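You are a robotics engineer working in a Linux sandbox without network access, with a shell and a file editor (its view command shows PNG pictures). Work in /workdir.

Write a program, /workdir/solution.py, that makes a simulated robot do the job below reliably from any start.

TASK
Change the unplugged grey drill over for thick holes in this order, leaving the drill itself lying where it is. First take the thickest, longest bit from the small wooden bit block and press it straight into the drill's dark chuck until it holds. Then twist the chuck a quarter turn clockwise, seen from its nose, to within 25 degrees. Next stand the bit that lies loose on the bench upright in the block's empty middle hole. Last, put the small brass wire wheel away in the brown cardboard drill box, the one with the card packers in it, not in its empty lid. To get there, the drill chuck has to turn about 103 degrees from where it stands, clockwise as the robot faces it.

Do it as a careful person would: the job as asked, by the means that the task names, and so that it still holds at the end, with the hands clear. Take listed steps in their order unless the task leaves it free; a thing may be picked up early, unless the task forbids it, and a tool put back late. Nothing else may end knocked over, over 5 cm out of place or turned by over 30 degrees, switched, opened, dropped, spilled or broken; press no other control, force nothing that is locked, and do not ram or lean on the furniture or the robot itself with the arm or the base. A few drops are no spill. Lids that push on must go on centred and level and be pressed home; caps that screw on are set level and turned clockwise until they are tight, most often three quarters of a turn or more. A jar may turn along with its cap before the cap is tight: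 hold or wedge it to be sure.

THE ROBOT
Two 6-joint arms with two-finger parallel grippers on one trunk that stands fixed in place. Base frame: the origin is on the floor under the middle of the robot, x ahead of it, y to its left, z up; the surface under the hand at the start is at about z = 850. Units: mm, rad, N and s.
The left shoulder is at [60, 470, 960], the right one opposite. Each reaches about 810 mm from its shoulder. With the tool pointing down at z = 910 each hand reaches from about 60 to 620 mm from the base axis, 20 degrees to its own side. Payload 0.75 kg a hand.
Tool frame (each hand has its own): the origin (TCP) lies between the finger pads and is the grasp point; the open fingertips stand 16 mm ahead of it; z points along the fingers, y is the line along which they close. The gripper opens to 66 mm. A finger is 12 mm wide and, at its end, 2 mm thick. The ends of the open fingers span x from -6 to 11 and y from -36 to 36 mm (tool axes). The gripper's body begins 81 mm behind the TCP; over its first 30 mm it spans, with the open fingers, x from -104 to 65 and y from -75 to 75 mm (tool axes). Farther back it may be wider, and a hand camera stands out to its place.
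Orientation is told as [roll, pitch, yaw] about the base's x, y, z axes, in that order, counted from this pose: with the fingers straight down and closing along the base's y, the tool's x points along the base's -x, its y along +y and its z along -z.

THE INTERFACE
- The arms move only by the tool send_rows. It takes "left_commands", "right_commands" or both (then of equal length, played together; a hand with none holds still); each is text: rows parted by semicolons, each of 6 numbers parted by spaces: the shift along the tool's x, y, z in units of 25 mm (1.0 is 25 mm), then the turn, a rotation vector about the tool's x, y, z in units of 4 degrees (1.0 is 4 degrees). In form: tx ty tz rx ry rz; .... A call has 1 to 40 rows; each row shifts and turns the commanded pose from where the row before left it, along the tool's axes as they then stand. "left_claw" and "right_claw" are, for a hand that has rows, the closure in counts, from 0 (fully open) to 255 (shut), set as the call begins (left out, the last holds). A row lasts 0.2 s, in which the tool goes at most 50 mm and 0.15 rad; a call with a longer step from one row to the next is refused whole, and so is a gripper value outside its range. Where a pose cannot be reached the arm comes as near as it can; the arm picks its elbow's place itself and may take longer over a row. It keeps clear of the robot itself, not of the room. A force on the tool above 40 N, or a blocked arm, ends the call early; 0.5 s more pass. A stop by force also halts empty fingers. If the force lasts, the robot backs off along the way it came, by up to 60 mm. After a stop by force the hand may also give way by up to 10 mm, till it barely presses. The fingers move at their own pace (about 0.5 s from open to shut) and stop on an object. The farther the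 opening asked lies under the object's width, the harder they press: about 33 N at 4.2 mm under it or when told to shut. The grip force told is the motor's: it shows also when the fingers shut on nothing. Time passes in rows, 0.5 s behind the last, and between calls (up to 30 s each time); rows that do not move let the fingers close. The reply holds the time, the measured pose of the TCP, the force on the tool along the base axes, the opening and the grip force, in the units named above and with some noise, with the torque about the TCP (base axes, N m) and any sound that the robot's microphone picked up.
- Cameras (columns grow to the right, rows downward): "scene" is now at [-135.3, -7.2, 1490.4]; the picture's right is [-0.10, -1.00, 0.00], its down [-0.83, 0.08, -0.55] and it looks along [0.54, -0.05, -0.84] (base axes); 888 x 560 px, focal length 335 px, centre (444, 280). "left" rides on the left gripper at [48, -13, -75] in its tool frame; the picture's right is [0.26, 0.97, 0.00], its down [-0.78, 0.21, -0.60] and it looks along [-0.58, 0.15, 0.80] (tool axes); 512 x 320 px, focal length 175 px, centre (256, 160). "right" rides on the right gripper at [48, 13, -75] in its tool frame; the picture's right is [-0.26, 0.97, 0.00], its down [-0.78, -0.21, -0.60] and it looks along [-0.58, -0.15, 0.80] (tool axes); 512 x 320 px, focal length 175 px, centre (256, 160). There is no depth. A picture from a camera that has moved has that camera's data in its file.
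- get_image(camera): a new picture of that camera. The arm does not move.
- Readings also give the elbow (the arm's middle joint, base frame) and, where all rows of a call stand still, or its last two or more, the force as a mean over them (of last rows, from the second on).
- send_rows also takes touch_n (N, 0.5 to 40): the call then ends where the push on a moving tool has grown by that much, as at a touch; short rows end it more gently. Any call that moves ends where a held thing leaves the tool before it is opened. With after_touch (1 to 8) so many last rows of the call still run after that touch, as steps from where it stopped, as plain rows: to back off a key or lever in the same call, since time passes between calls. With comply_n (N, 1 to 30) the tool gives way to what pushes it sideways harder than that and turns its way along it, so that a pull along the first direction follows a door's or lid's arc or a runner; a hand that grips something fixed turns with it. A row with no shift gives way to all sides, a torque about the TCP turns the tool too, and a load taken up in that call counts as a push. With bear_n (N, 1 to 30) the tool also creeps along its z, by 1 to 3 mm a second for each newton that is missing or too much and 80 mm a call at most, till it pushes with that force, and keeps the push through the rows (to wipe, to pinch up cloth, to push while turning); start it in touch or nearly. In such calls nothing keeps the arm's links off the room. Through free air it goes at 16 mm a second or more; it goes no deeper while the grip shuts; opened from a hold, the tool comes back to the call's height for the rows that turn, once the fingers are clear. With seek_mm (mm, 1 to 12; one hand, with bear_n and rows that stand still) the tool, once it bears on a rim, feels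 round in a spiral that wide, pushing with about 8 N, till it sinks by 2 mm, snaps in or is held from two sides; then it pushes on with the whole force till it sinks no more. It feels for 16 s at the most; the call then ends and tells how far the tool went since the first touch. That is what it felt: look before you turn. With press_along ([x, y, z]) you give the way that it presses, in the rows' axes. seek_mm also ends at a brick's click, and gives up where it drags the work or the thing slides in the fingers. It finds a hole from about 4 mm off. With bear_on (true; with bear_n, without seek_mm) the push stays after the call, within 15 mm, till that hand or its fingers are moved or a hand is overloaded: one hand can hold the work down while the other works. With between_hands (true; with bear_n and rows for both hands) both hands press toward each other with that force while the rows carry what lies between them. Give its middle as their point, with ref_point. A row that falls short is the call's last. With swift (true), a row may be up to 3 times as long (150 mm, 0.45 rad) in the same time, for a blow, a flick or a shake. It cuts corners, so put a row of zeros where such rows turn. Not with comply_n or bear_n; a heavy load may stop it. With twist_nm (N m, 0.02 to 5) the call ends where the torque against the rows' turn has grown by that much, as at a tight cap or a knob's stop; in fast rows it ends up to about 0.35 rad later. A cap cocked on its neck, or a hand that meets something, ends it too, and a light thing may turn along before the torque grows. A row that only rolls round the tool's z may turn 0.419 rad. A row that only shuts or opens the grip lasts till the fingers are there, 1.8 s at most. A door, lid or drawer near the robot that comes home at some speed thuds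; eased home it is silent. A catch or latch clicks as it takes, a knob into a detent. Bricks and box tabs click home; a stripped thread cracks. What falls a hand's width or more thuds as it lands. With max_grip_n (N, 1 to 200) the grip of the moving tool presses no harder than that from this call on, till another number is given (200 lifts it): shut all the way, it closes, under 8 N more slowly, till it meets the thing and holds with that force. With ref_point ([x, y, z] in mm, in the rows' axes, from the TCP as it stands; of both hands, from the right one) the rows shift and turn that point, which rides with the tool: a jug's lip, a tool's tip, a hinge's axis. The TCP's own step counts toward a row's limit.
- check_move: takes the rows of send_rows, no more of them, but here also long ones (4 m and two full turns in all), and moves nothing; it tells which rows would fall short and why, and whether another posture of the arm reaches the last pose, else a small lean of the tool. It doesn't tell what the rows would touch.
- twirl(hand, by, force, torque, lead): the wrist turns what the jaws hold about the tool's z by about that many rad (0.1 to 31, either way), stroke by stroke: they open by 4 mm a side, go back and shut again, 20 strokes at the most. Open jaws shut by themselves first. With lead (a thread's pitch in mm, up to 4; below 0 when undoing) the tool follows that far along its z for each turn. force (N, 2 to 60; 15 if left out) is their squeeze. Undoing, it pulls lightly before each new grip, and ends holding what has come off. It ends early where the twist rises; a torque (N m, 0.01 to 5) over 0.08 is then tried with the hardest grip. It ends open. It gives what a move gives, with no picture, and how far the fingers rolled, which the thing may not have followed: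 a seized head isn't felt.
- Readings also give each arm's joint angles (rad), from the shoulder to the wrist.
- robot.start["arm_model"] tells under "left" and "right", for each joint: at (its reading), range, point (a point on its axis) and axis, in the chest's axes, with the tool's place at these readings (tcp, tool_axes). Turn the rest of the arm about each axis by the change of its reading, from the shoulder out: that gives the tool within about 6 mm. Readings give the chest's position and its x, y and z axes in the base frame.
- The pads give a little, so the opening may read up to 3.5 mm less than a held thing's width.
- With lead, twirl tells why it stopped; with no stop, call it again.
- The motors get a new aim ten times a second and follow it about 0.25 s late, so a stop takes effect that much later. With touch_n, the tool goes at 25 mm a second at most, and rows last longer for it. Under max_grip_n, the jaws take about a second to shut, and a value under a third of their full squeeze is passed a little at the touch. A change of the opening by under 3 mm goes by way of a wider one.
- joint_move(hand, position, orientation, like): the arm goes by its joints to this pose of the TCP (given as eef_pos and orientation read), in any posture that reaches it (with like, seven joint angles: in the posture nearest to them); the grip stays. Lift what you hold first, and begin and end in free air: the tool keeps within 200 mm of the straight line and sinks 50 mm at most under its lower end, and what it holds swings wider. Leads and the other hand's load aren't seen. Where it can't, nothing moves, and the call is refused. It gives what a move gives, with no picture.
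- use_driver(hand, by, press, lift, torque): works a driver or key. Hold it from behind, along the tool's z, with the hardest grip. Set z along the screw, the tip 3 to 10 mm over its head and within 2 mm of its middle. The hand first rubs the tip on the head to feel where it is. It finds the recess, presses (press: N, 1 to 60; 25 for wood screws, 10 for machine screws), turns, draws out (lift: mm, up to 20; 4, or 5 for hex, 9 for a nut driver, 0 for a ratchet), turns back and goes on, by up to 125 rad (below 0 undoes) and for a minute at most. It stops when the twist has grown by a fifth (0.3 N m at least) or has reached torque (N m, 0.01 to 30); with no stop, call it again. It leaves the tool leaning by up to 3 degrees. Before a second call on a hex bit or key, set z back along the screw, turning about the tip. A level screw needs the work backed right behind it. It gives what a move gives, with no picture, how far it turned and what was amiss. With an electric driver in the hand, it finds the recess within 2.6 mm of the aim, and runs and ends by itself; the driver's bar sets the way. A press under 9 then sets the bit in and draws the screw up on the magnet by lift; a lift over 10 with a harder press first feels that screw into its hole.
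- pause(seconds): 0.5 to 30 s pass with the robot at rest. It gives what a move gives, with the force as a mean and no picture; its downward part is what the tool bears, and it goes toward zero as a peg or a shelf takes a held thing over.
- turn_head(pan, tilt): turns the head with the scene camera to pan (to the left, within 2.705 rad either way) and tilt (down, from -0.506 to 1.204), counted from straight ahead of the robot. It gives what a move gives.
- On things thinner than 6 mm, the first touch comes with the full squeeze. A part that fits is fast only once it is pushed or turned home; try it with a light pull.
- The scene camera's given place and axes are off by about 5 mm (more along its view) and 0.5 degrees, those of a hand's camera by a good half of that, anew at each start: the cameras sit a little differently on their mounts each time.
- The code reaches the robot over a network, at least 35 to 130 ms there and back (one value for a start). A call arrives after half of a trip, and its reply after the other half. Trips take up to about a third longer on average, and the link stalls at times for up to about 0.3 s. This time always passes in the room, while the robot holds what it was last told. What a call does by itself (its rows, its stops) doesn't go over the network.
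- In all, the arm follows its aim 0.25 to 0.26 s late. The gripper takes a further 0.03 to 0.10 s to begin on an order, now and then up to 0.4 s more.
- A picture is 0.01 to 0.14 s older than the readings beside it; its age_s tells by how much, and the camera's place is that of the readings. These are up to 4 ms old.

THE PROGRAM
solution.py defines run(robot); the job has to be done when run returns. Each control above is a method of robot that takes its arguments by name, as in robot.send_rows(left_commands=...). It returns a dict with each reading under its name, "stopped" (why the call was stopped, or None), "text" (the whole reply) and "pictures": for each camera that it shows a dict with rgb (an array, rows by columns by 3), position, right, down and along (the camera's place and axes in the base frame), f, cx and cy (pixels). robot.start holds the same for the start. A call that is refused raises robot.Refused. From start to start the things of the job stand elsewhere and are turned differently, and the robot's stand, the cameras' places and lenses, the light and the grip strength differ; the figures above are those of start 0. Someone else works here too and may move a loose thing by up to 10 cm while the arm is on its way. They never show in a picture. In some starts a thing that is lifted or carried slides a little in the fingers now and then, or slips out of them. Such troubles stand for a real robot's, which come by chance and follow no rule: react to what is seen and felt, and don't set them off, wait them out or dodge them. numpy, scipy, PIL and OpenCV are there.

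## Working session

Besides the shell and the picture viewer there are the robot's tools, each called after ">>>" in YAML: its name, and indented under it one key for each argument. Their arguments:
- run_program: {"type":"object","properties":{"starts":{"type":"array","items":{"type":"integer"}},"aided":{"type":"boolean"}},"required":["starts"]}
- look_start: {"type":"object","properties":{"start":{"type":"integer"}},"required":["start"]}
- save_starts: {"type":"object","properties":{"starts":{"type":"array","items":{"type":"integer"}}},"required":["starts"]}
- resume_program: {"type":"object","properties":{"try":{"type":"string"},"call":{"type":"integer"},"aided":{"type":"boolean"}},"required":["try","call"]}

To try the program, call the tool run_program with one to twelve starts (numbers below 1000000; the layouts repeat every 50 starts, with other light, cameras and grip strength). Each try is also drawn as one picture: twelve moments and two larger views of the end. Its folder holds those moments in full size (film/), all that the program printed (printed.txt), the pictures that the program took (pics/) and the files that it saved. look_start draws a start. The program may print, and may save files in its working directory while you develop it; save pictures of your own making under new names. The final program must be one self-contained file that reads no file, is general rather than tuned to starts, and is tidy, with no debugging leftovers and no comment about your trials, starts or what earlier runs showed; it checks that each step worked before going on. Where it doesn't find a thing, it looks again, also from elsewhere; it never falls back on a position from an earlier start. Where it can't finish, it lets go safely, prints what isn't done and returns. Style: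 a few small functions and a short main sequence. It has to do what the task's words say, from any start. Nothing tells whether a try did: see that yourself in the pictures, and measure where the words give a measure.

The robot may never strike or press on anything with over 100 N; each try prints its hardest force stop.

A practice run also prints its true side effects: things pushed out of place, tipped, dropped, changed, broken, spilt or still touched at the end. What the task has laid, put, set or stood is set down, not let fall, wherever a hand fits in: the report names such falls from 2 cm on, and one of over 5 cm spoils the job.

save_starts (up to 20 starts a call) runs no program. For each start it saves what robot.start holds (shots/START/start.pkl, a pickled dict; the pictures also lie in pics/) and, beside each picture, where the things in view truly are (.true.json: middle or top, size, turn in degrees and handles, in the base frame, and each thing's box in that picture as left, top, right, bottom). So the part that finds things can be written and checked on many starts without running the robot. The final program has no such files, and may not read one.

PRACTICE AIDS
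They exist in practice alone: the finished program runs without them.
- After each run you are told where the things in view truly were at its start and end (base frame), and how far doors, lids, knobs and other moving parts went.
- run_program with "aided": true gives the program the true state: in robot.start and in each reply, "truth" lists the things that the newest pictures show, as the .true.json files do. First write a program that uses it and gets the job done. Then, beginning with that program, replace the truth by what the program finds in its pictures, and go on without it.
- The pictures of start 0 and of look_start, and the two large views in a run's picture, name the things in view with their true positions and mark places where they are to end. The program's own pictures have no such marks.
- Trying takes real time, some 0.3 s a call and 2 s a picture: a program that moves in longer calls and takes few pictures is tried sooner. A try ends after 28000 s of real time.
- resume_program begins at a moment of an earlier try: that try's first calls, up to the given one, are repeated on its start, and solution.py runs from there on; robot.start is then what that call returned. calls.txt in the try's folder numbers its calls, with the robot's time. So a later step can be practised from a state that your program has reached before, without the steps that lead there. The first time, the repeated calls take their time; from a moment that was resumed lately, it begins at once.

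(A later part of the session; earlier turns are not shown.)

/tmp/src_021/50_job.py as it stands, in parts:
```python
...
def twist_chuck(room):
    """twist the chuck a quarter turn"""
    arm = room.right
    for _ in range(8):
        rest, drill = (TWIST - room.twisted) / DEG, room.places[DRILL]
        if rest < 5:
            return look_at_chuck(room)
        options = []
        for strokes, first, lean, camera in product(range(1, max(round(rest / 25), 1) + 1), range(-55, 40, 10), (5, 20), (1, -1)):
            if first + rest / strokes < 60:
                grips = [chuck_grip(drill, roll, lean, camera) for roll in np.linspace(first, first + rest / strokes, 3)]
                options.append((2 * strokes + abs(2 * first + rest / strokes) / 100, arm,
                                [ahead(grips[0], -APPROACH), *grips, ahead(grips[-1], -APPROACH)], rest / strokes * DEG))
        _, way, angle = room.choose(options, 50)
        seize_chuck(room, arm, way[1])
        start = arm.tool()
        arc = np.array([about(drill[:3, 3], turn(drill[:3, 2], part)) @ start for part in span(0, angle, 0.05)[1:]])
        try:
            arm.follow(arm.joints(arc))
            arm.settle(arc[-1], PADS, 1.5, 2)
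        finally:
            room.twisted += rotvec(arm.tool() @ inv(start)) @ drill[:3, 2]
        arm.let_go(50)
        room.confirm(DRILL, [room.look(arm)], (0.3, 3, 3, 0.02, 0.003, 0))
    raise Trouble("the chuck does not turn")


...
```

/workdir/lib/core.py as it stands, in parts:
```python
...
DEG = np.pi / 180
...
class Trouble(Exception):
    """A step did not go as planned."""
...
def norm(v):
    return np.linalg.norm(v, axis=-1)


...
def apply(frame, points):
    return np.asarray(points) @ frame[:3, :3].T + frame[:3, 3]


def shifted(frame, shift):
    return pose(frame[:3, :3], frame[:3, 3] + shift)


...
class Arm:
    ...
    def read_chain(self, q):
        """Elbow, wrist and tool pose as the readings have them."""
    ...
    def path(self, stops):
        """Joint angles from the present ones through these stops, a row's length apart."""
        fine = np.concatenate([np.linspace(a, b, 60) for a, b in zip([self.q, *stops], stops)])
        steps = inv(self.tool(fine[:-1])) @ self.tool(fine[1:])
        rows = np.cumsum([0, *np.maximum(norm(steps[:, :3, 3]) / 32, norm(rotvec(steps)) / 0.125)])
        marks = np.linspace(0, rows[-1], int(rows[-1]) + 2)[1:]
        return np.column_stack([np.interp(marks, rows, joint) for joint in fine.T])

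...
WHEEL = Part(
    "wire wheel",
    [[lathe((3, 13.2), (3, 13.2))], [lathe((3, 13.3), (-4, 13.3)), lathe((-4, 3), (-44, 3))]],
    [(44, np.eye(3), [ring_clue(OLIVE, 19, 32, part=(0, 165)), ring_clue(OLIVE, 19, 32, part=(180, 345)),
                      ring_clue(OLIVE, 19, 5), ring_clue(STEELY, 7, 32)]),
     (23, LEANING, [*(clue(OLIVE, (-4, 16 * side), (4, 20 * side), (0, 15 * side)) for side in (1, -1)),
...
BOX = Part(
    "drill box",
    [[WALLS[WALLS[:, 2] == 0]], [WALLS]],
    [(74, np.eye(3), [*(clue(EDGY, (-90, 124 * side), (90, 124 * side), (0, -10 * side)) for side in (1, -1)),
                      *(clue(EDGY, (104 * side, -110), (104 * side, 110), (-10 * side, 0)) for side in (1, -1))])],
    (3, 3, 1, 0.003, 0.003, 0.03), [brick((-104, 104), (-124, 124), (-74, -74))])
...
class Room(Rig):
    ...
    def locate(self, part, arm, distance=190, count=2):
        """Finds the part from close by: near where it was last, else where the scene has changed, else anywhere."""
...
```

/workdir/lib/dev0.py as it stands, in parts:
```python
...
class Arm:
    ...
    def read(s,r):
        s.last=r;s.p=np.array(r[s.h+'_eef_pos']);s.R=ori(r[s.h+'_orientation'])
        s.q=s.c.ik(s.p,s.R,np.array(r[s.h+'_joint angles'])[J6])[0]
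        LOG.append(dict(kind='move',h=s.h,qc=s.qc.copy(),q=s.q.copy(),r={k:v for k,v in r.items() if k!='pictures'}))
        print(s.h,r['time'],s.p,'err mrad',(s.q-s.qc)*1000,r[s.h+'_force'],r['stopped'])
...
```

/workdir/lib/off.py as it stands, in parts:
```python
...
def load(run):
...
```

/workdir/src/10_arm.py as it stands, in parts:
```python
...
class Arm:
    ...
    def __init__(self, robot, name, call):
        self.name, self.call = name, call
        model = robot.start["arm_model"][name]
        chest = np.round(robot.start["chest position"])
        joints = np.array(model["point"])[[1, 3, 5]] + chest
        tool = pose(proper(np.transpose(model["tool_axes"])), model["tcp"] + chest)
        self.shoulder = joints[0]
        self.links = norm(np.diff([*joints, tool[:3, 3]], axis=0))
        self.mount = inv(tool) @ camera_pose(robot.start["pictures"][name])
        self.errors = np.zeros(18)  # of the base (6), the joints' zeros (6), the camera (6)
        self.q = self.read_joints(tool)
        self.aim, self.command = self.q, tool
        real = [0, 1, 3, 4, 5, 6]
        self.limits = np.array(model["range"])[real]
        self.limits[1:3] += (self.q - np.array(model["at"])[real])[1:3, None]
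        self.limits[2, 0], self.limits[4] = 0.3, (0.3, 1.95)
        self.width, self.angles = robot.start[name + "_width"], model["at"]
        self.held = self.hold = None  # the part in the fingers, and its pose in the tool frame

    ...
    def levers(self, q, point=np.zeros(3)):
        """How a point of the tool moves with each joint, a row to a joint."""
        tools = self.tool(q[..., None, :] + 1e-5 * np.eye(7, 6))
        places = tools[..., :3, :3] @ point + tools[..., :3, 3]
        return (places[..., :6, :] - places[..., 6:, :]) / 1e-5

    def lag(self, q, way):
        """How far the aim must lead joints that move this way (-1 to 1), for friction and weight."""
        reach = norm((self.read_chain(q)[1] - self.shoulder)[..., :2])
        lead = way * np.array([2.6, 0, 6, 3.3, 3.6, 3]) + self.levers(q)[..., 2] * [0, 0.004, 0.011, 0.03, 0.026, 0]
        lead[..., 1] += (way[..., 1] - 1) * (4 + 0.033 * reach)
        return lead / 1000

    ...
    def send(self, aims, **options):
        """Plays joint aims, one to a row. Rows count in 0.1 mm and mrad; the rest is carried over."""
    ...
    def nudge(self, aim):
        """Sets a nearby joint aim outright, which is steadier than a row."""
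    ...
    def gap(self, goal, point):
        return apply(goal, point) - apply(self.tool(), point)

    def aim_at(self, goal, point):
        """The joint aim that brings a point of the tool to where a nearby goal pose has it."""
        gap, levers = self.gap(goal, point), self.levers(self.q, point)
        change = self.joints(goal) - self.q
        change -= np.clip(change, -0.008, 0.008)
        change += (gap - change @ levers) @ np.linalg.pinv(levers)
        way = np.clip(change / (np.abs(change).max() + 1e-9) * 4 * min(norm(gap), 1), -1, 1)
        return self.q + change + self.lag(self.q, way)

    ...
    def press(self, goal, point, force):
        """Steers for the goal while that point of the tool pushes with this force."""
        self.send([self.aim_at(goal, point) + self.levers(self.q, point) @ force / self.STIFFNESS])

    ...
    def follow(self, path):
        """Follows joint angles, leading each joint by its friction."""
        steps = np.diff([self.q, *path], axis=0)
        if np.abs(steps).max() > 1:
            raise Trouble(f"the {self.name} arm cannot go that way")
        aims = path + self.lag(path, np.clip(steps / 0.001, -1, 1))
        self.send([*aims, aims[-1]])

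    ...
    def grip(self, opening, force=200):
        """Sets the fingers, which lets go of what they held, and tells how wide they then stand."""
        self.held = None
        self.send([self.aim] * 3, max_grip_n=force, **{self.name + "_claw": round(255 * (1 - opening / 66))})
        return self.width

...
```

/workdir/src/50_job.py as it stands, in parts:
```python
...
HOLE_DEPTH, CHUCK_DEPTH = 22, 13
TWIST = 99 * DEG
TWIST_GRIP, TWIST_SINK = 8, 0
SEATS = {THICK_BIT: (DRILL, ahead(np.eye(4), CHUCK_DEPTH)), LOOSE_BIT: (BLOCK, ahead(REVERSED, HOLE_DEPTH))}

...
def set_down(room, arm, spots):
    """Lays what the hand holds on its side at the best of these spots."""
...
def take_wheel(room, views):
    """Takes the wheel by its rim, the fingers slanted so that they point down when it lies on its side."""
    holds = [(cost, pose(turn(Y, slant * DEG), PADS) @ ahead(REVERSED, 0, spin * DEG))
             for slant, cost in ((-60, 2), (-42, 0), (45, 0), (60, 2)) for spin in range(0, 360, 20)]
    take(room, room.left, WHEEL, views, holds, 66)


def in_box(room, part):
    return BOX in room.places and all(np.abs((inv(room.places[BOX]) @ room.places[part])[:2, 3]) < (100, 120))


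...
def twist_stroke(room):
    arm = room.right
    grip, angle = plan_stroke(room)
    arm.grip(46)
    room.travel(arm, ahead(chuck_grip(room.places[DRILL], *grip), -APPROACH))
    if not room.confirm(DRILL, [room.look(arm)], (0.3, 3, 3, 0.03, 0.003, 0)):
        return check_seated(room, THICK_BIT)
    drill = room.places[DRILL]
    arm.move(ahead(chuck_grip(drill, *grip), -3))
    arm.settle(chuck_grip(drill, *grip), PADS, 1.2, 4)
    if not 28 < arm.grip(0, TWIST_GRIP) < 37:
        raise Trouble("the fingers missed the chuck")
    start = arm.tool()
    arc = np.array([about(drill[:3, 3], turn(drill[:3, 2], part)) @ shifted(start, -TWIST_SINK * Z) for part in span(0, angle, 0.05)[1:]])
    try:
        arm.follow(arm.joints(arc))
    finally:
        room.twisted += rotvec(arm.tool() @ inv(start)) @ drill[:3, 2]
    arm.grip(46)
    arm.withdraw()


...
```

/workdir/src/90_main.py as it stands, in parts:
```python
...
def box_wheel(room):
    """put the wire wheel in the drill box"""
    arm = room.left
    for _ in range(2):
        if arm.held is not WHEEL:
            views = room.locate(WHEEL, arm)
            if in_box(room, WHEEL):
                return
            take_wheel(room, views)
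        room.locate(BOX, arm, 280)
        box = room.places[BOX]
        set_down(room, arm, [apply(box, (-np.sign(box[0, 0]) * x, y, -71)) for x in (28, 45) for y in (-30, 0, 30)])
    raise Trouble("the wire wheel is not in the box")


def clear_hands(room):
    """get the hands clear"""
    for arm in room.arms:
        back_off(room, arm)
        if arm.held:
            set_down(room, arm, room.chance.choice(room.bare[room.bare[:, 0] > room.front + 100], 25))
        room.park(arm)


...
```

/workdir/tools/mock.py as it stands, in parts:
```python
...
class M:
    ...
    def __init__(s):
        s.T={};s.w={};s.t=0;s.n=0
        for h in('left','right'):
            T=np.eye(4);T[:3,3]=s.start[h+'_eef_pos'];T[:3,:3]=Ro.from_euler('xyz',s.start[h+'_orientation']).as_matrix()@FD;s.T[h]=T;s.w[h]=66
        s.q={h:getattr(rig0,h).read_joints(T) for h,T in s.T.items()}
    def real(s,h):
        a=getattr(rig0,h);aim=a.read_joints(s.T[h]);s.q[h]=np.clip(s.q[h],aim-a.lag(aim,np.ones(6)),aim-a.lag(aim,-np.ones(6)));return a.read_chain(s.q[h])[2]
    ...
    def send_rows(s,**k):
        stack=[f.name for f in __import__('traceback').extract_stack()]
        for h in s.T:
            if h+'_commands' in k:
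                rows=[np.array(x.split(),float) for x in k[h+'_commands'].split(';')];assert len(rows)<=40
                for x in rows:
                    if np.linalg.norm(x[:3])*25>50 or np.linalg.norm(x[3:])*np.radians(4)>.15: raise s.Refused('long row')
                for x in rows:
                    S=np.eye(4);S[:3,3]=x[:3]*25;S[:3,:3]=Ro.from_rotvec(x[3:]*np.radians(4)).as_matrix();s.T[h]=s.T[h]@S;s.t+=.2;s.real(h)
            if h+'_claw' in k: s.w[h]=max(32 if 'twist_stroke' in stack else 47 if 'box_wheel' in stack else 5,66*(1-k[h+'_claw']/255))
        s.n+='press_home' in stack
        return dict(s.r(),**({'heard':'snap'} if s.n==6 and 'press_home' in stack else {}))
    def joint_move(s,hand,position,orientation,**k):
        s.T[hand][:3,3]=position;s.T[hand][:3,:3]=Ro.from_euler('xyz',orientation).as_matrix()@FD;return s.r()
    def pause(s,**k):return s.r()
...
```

View /workdir/view/a.png

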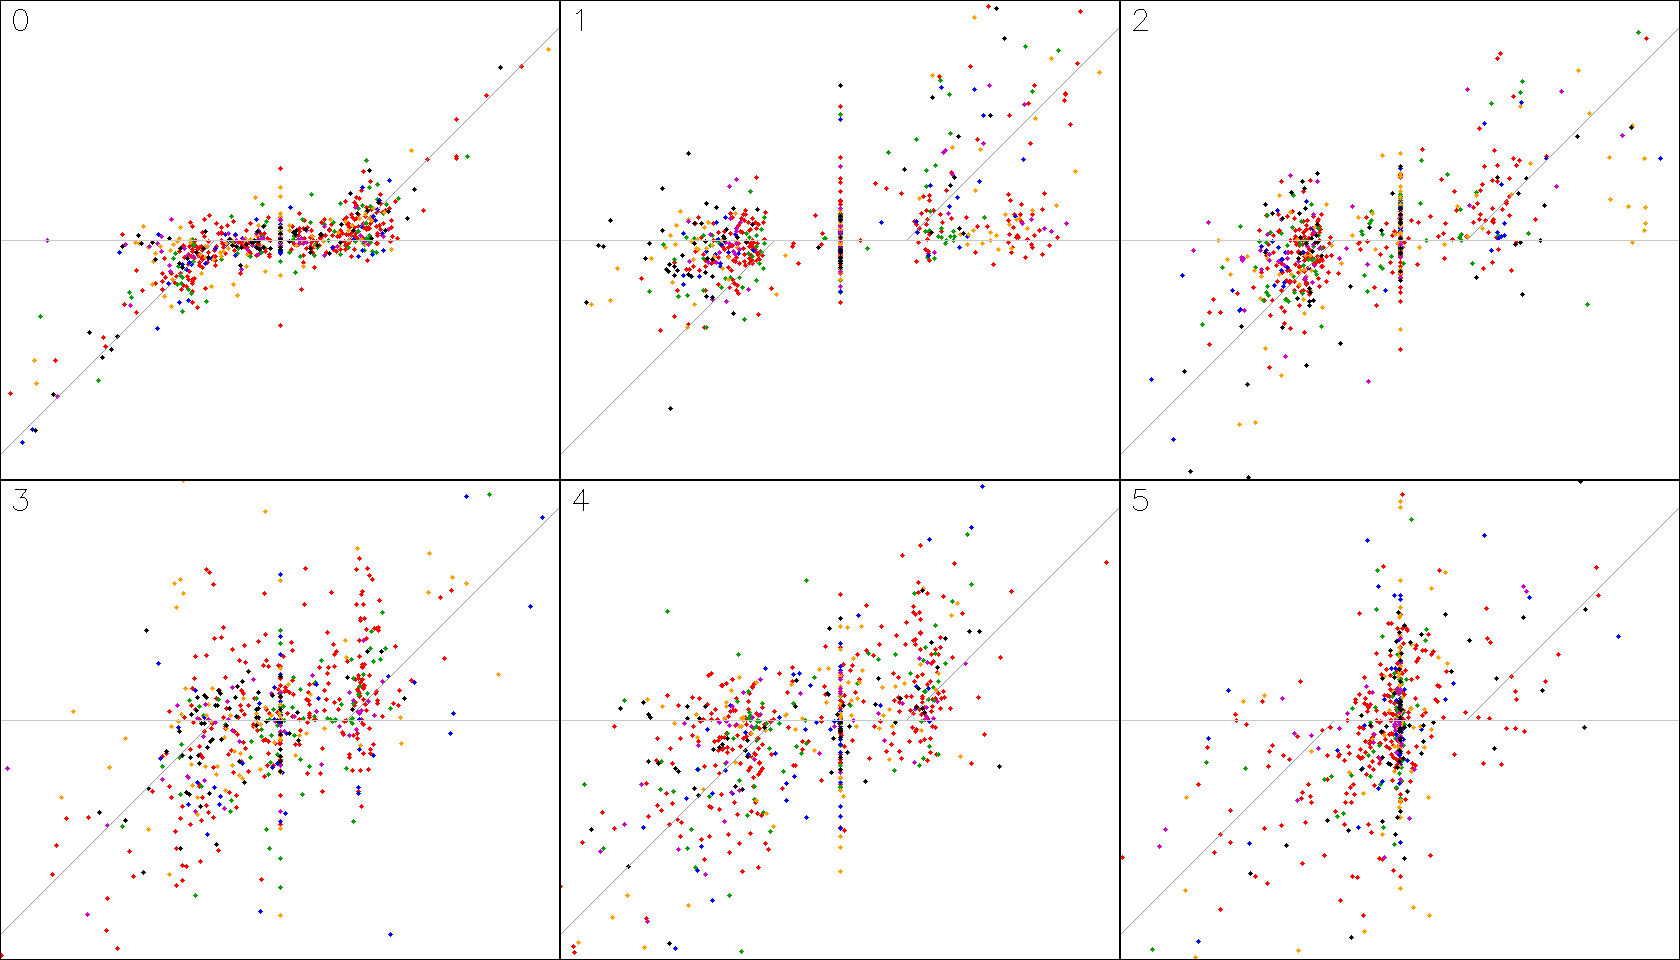

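```bash
cd /workdir && cat > /tmp/n1.py <<'E'
import sys;sys.path.insert(0,'lib')
from off import *
N=pickle.load(open('/tmp/nudges.pkl','rb'))
R,D=load('022_start0');arm=R.right
run=np.array([n[0] for n in N])
q0,q,aim,prev,mid,half=[np.array([n[i] for n in N]) for i in range(2,8)]
reach=norm((arm.read_chain(q)[1]-arm.shoulder)[:,:2])
for j in (1,2):
    d=(q-q0)[:,j]*1e3;ask=(aim-q0-mid)[:,j]*1e3;h=half[:,j]*1e3
    print('joint',j)
    for sg in(-1,1):
      e=sg*ask-h
      for lo,hi in((-2,0),(0,1),(1,2),(2,3),(3,4),(4,6),(6,9),(9,30)):
        m=(e>lo)&(e<=hi)&(sg*ask>0)
        if m.sum():print(sg,lo,hi,m.sum(),'mean ask %.1f moved %.2f sd %.2f'%(e[m].mean(),(sg*d[m]).mean(),d[m].std()))
    for r in np.unique(run):
        e=-ask-h;m=(run==r)&(e>0)
        print('run',r,m.sum(),'ask %.1f moved %.1f reach %.0f half %.1f'%(e[m].mean(),-d[m].mean(),reach[m].mean(),h[m].mean()))
E
python3 /tmp/n1.py; cat tools/press.py; python3 tools/press.py 022_start7
```

```text
joint 1
-1 -2 0 6 mean ask -0.9 moved 0.59 sd 1.08
-1 0 1 39 mean ask 0.7 moved 0.25 sd 1.07
-1 1 2 68 mean ask 1.5 moved 0.32 sd 1.21
-1 2 3 52 mean ask 2.5 moved 0.53 sd 1.04
-1 3 4 47 mean ask 3.5 moved 0.81 sd 1.54
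-1 4 6 30 mean ask 4.7 moved 1.20 sd 1.78
-1 6 9 8 mean ask 7.6 moved 1.40 sd 1.33
-1 9 30 14 mean ask 17.2 moved 12.85 sd 2.32
1 -2 0 7 mean ask -0.9 moved 2.09 sd 1.36
1 0 1 20 mean ask 0.7 moved 0.97 sd 1.30
1 1 2 36 mean ask 1.4 moved 1.88 sd 2.61
1 2 3 23 mean ask 2.4 moved 2.25 sd 3.11
1 3 4 20 mean ask 3.5 moved 3.25 sd 3.44
1 4 6 44 mean ask 5.1 moved 2.08 sd 2.92
1 6 9 21 mean ask 7.0 moved 4.26 sd 3.90
1 9 30 39 mean ask 17.1 moved 9.85 sd 5.55
run 0 113 ask 4.3 moved 1.9 reach 350 half 15.5
run 1 37 ask 4.8 moved 1.4 reach 418 half 17.8
run 2 17 ask 8.3 moved 0.5 reach 496 half 20.4
run 3 31 ask 4.2 moved 0.9 reach 504 half 20.6
run 4 23 ask 10.8 moved 0.2 reach 448 half 18.8
run 5 42 ask 7.3 moved 0.5 reach 524 half 21.3
joint 2
-1 -2 0 28 mean ask -1.2 moved 0.69 sd 1.81
-1 0 1 59 mean ask 0.7 moved 0.36 sd 1.22
-1 1 2 116 mean ask 1.4 moved 0.66 sd 1.49
-1 2 3 59 mean ask 2.4 moved 1.23 sd 1.76
-1 3 4 32 mean ask 3.3 moved 2.06 sd 3.12
-1 4 6 22 mean ask 4.7 moved 2.29 sd 1.99
-1 6 9 7 mean ask 7.0 moved 7.03 sd 4.75
-1 9 30 5 mean ask 13.6 moved 8.68 sd 2.85
1 -2 0 19 mean ask -0.9 moved 0.94 sd 1.26
1 0 1 22 mean ask 0.5 moved 2.30 sd 3.58
1 1 2 31 mean ask 1.5 moved 1.81 sd 2.28
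1 2 3 19 mean ask 2.4 moved 3.44 sd 4.00
1 3 4 5 mean ask 3.5 moved 2.00 sd 1.53
1 4 6 7 mean ask 5.0 moved 5.14 sd 4.20
1 6 9 14 mean ask 7.7 moved 3.62 sd 2.87
1 9 30 6 mean ask 12.8 moved 11.01 sd 8.28
run 0 137 ask 2.0 moved 0.9 reach 347 half 6.0
run 1 39 ask 2.8 moved 0.7 reach 400 half 6.0
run 2 25 ask 4.0 moved 1.9 reach 462 half 6.0
run 3 35 ask 10.6 moved 1.9 reach 446 half 6.0
run 4 30 ask 2.8 moved 0.8 reach 414 half 6.0
run 5 37 ask 2.4 moved 2.3 reach 492 half 6.0
import sys;sys.path.insert(0,'/workdir/lib')
from off import *
np.set_printoptions(precision=1)
for run in sys.argv[1:]:
  R,D=load(run);F=D['extra']['fits'];a=R.right;S={s[0]:s for s in D['states']};print(run)
  for i,f in enumerate(F):
    if f['part']=='chuck' and F[i+1]['part']=='thick bit':
        C,H=f['result'],F[i+1]['result'];rows=[]
        for c in range(f['call'],len(D['log'])):
            n,k,r=D['log'][c]
            if n=='get_image':continue
            if 'right_claw' in k or 'left_commands' in k or ';' in k.get('right_commands',''):break
            R.assume(S[c][3]);q0=a.q;a.note(r);aim=S[c+1][1][1][1]
            rows.append((n[:4],'%d %s up,right,in %s  lead %s dq %s %s'%(c+1,n[:4],(inv(C)@a.tool()@H)[:3,3],np.int32(1e3*(aim-a.q)),np.int32(1e3*(a.q-q0)),r.get('heard',''))))
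        j=[x[0] for x in rows].index('paus')
        for n,s in rows[max(j-3,0):]:
            if n!='paus':print('  ',s)
        print()
022_start7
   111 join up,right,in [-1.9  0.2 -1.5]  lead [ -1 -49   2  -7  -1   0] dq [ 0 -1  2  0 -3  4] 
   112 join up,right,in [-1.3 -0.  -0.9]  lead [ -5 -49   4  -8  -4   0] dq [ 0  0  1 -4  0  2] 
   113 send up,right,in [-1.9  0.6  1.2]  lead [ -2 -48  -1  -5  -1   2] dq [-3 -1  5 -2 -2 -2] 
   116 send up,right,in [-2.2  0.3  0.9]  lead [ -7 -49   0  -7  -1  -1] dq [ 0 -1  3 -1 -5  1] 
   119 send up,right,in [-1.6  0.7  1.4]  lead [-14 -48  -9 -13   5   0] dq [0 0 0 0 2 0] 
   122 send up,right,in [0.3 0.3 2.5]  lead [-22 -46   2 -15   2   2] dq [-1 -2  2  0 -2 -2] 

   154 join up,right,in [-0.9  0.5 -0.9]  lead [  3 -39 -11  -8   0  -1] dq [ 1 -1  1  1 -3  0] 
   155 join up,right,in [-0.1 -0.2 -1.2]  lead [ -6 -27  -4  -8   0   0] dq [ 0  0 -1  1  0 -6] 
   156 send up,right,in [-1.6 -0.4  0. ]  lead [ -3 -28  -6  -6   4   0] dq [-2  1  2 -1 -4  0] 
   159 send up,right,in [-1.3  0.3  2.8]  lead [ -2 -47  -5  -7   5   6] dq [-4 -1  2 -1  1 -4] 
   162 send up,right,in [-0.9 -0.2  6.1]  lead [ -2 -47  -9  -4   2  -2] dq [-5 -1  2 -5 -7  6] 
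   165 send up,right,in [-0.9  0.6  8.3]  lead [ -4 -44  -9  -7   4   2] dq [-3 -4  8 -2 -4 -2] 
   168 send up,right,in [ 0.3  0.5 11.7]  lead [ -4 -31 -10  -5  -2  -6] dq [-4  0  0 -5 -1  4] 
   171 send up,right,in [-0.4 -1.4 13.9]  lead [ -5 -26  -6  -8   6   9] dq [ -4  -1   3  -1 -11  -9] snap
```

```bash
cd /workdir && cat lib/ed.py && cp -r src /tmp/src_022 && cat > /tmp/e.py <<'E'
import sys;sys.path.insert(0,'lib')
def sub(f,a,b):
    s=open(f).read();assert s.count(a)==1,(s.count(a),a);open(f,'w').write(s.replace(a,b))
A='src/10_arm.py'
sub(A,"""        lead[..., 1] += (way[..., 1] - 1) * (4 + 0.033 * reach)
        return lead / 1000""","""        lead[..., 1] += (way[..., 1] - 1) * (2 + 0.041 * reach + self.droop)
        lead[..., 2] -= 1
        return lead / 1000""")
sub(A,"""        self.aim, self.command = self.q, tool
        real""","""        self.aim, self.command = self.q, tool
        self.droop = 0  # grows while the shoulder fails to lift the tool to its goal
        real""")
sub(A,"""        way = np.clip(change / (np.abs""","""        self.droop = np.clip(self.droop + np.clip(gap[2] / 2, -1, 0.7), -2, 5)
        way = np.clip(change / (np.abs""")
sub(A,"""        steps = np.diff([self.q, *path], axis=0)
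""","""        self.droop, steps = 0, np.diff([self.q, *path], axis=0)
""")
sub(A,"""self.send([self.aim_at(goal, point) + self.levers(self.q, point) @ force / self.STIFFNESS])""","""self.nudge(self.aim_at(goal, point) + self.levers(self.q, point) @ force / self.STIFFNESS)""")
J='src/50_job.py'
sub(J,"TWIST = 99 * DEG\nTWIST_GRIP, TWIST_SINK = 8, 0\n","TWIST = 96 * DEG\n")
sub(J,"arm.grip(0, TWIST_GRIP)","arm.grip(0, 8)")
sub(J,"@ shifted(start, -TWIST_SINK * Z) for part","@ start for part")
M='src/90_main.py'
s=open(M).read();i=s.index("    for _ in range(2):\n        if arm.held is not WHEEL");j=s.index("def clear_hands")
s=s[:i]+'''    if arm.held is not WHEEL:
        views = room.locate(WHEEL, arm)
        if in_box(room, WHEEL):
            return
        take_wheel(room, views)
    room.locate(BOX, arm, 280)
    box = room.places[BOX]
    set_down(room, arm, [apply(box, (-np.sign(box[0, 0]) * x, y, -71)) for x in (28, 45) for y in (-30, 0, 30)])
    room.locate(WHEEL, arm)
    if not in_box(room, WHEEL):
        raise Trouble("the wire wheel is not in the box")


'''+s[j:]
open(M,'w').write(s)
E
python3 /tmp/e.py && printf '\n\ndef main(rec):\n    from rec import layout\n    print("layout",layout(rec))\n    real_run(rec)\nreal_run=run\nLIMIT=5000\n' > exp/e10.py && tools/build.sh exp/e10.py && time timeout 500 python3 tools/mock.py 021_start4; tail -5 /tmp/mock/out.txt | cut -c1-200; grep -h END runs/022*/out.txt
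```

```text
def sub(f,a,b):
    f='/workdir/'+f;s=open(f).read(); assert s.count(a)==1,(f,a,s.count(a)); open(f,'w').write(s.replace(a,b))
def between(f,a,z,b):
    f='/workdir/'+f;s=open(f).read(); assert s.count(a)==1,(f,a,s.count(a)); i=s.index(a); j=s.index(z,i+1) if z else len(s); open(f,'w').write(s[:i]+b+s[j:])
[ 381   428 cpu  42 v119] travel right clear [ 2 31 46 99 99 99 99 99 99]
[ 384   434 cpu  42 v119] settle right 1 [-0.1 -0.3 -0.4] drill [ 519 -146  865] 27.0 0
[ 386   438 cpu  42 v119] let go right drill [437 -21 883] 1.1  electric [544  13 877] 0.0 11 twisted 0.0
Not done: press the thick bit into the chuck; twist the chuck a quarter turn; stand the loose bit in the block's middle hole; put the wire wheel in the drill box
[ 388   444 cpu  42 v120] END real 38 s
[ 299   501 cpu  74 v67] END real 826 s
[ 331   609 cpu 128 v87] END real 925 s
[ 203   378 cpu  78 v52] END real 584 s
[ 350   571 cpu  81 v74] END real 1075 s
real	0m39.025s
user	0m41.930s
sys	0m0.502s
```

```bash
cd /workdir && python3 - <<'E'
import sys;sys.path.insert(0,'lib')
from ed import *
sub('tools/mock.py',"""        s.n+='press_home' in stack
        return dict(s.r(),**({'heard':'snap'} if s.n==6 and 'press_home' in stack else {}))""","        return s.r()")
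sub('tools/mock.py',"as_matrix()@FD;return s.r()","""as_matrix()@FD
        stack=[f.name for f in __import__('traceback').extract_stack()];s.n+='press_home' in stack
        return dict(s.r(),**({'heard':'snap'} if s.n==6 and 'press_home' in stack else {}))""")
E
timeout 500 python3 tools/mock.py 021_start4; tail -4 /tmp/mock/out.txt | cut -c1-200
```

```text
[ 253   347 cpu  39 v75] fit#41 wire wheel [639.3 282.3 877.3] d [ 0.  0. -0.] c 0.71 [0.71 0.71] err [-802.2 -261.2 -666.8]
[ 253   347 cpu  39 v75] DONE box_wheel thick [ 556 -127  911] 27.0 0 drill [437 -21 883] 1.1  medium [ 366 -230  853] -90.0 90 drill [ 519 -146  865] 27.0 0 wire [395  93 874] 5.0 0
The job is done.
[ 257   353 cpu  39 v77] END real 35 s
```

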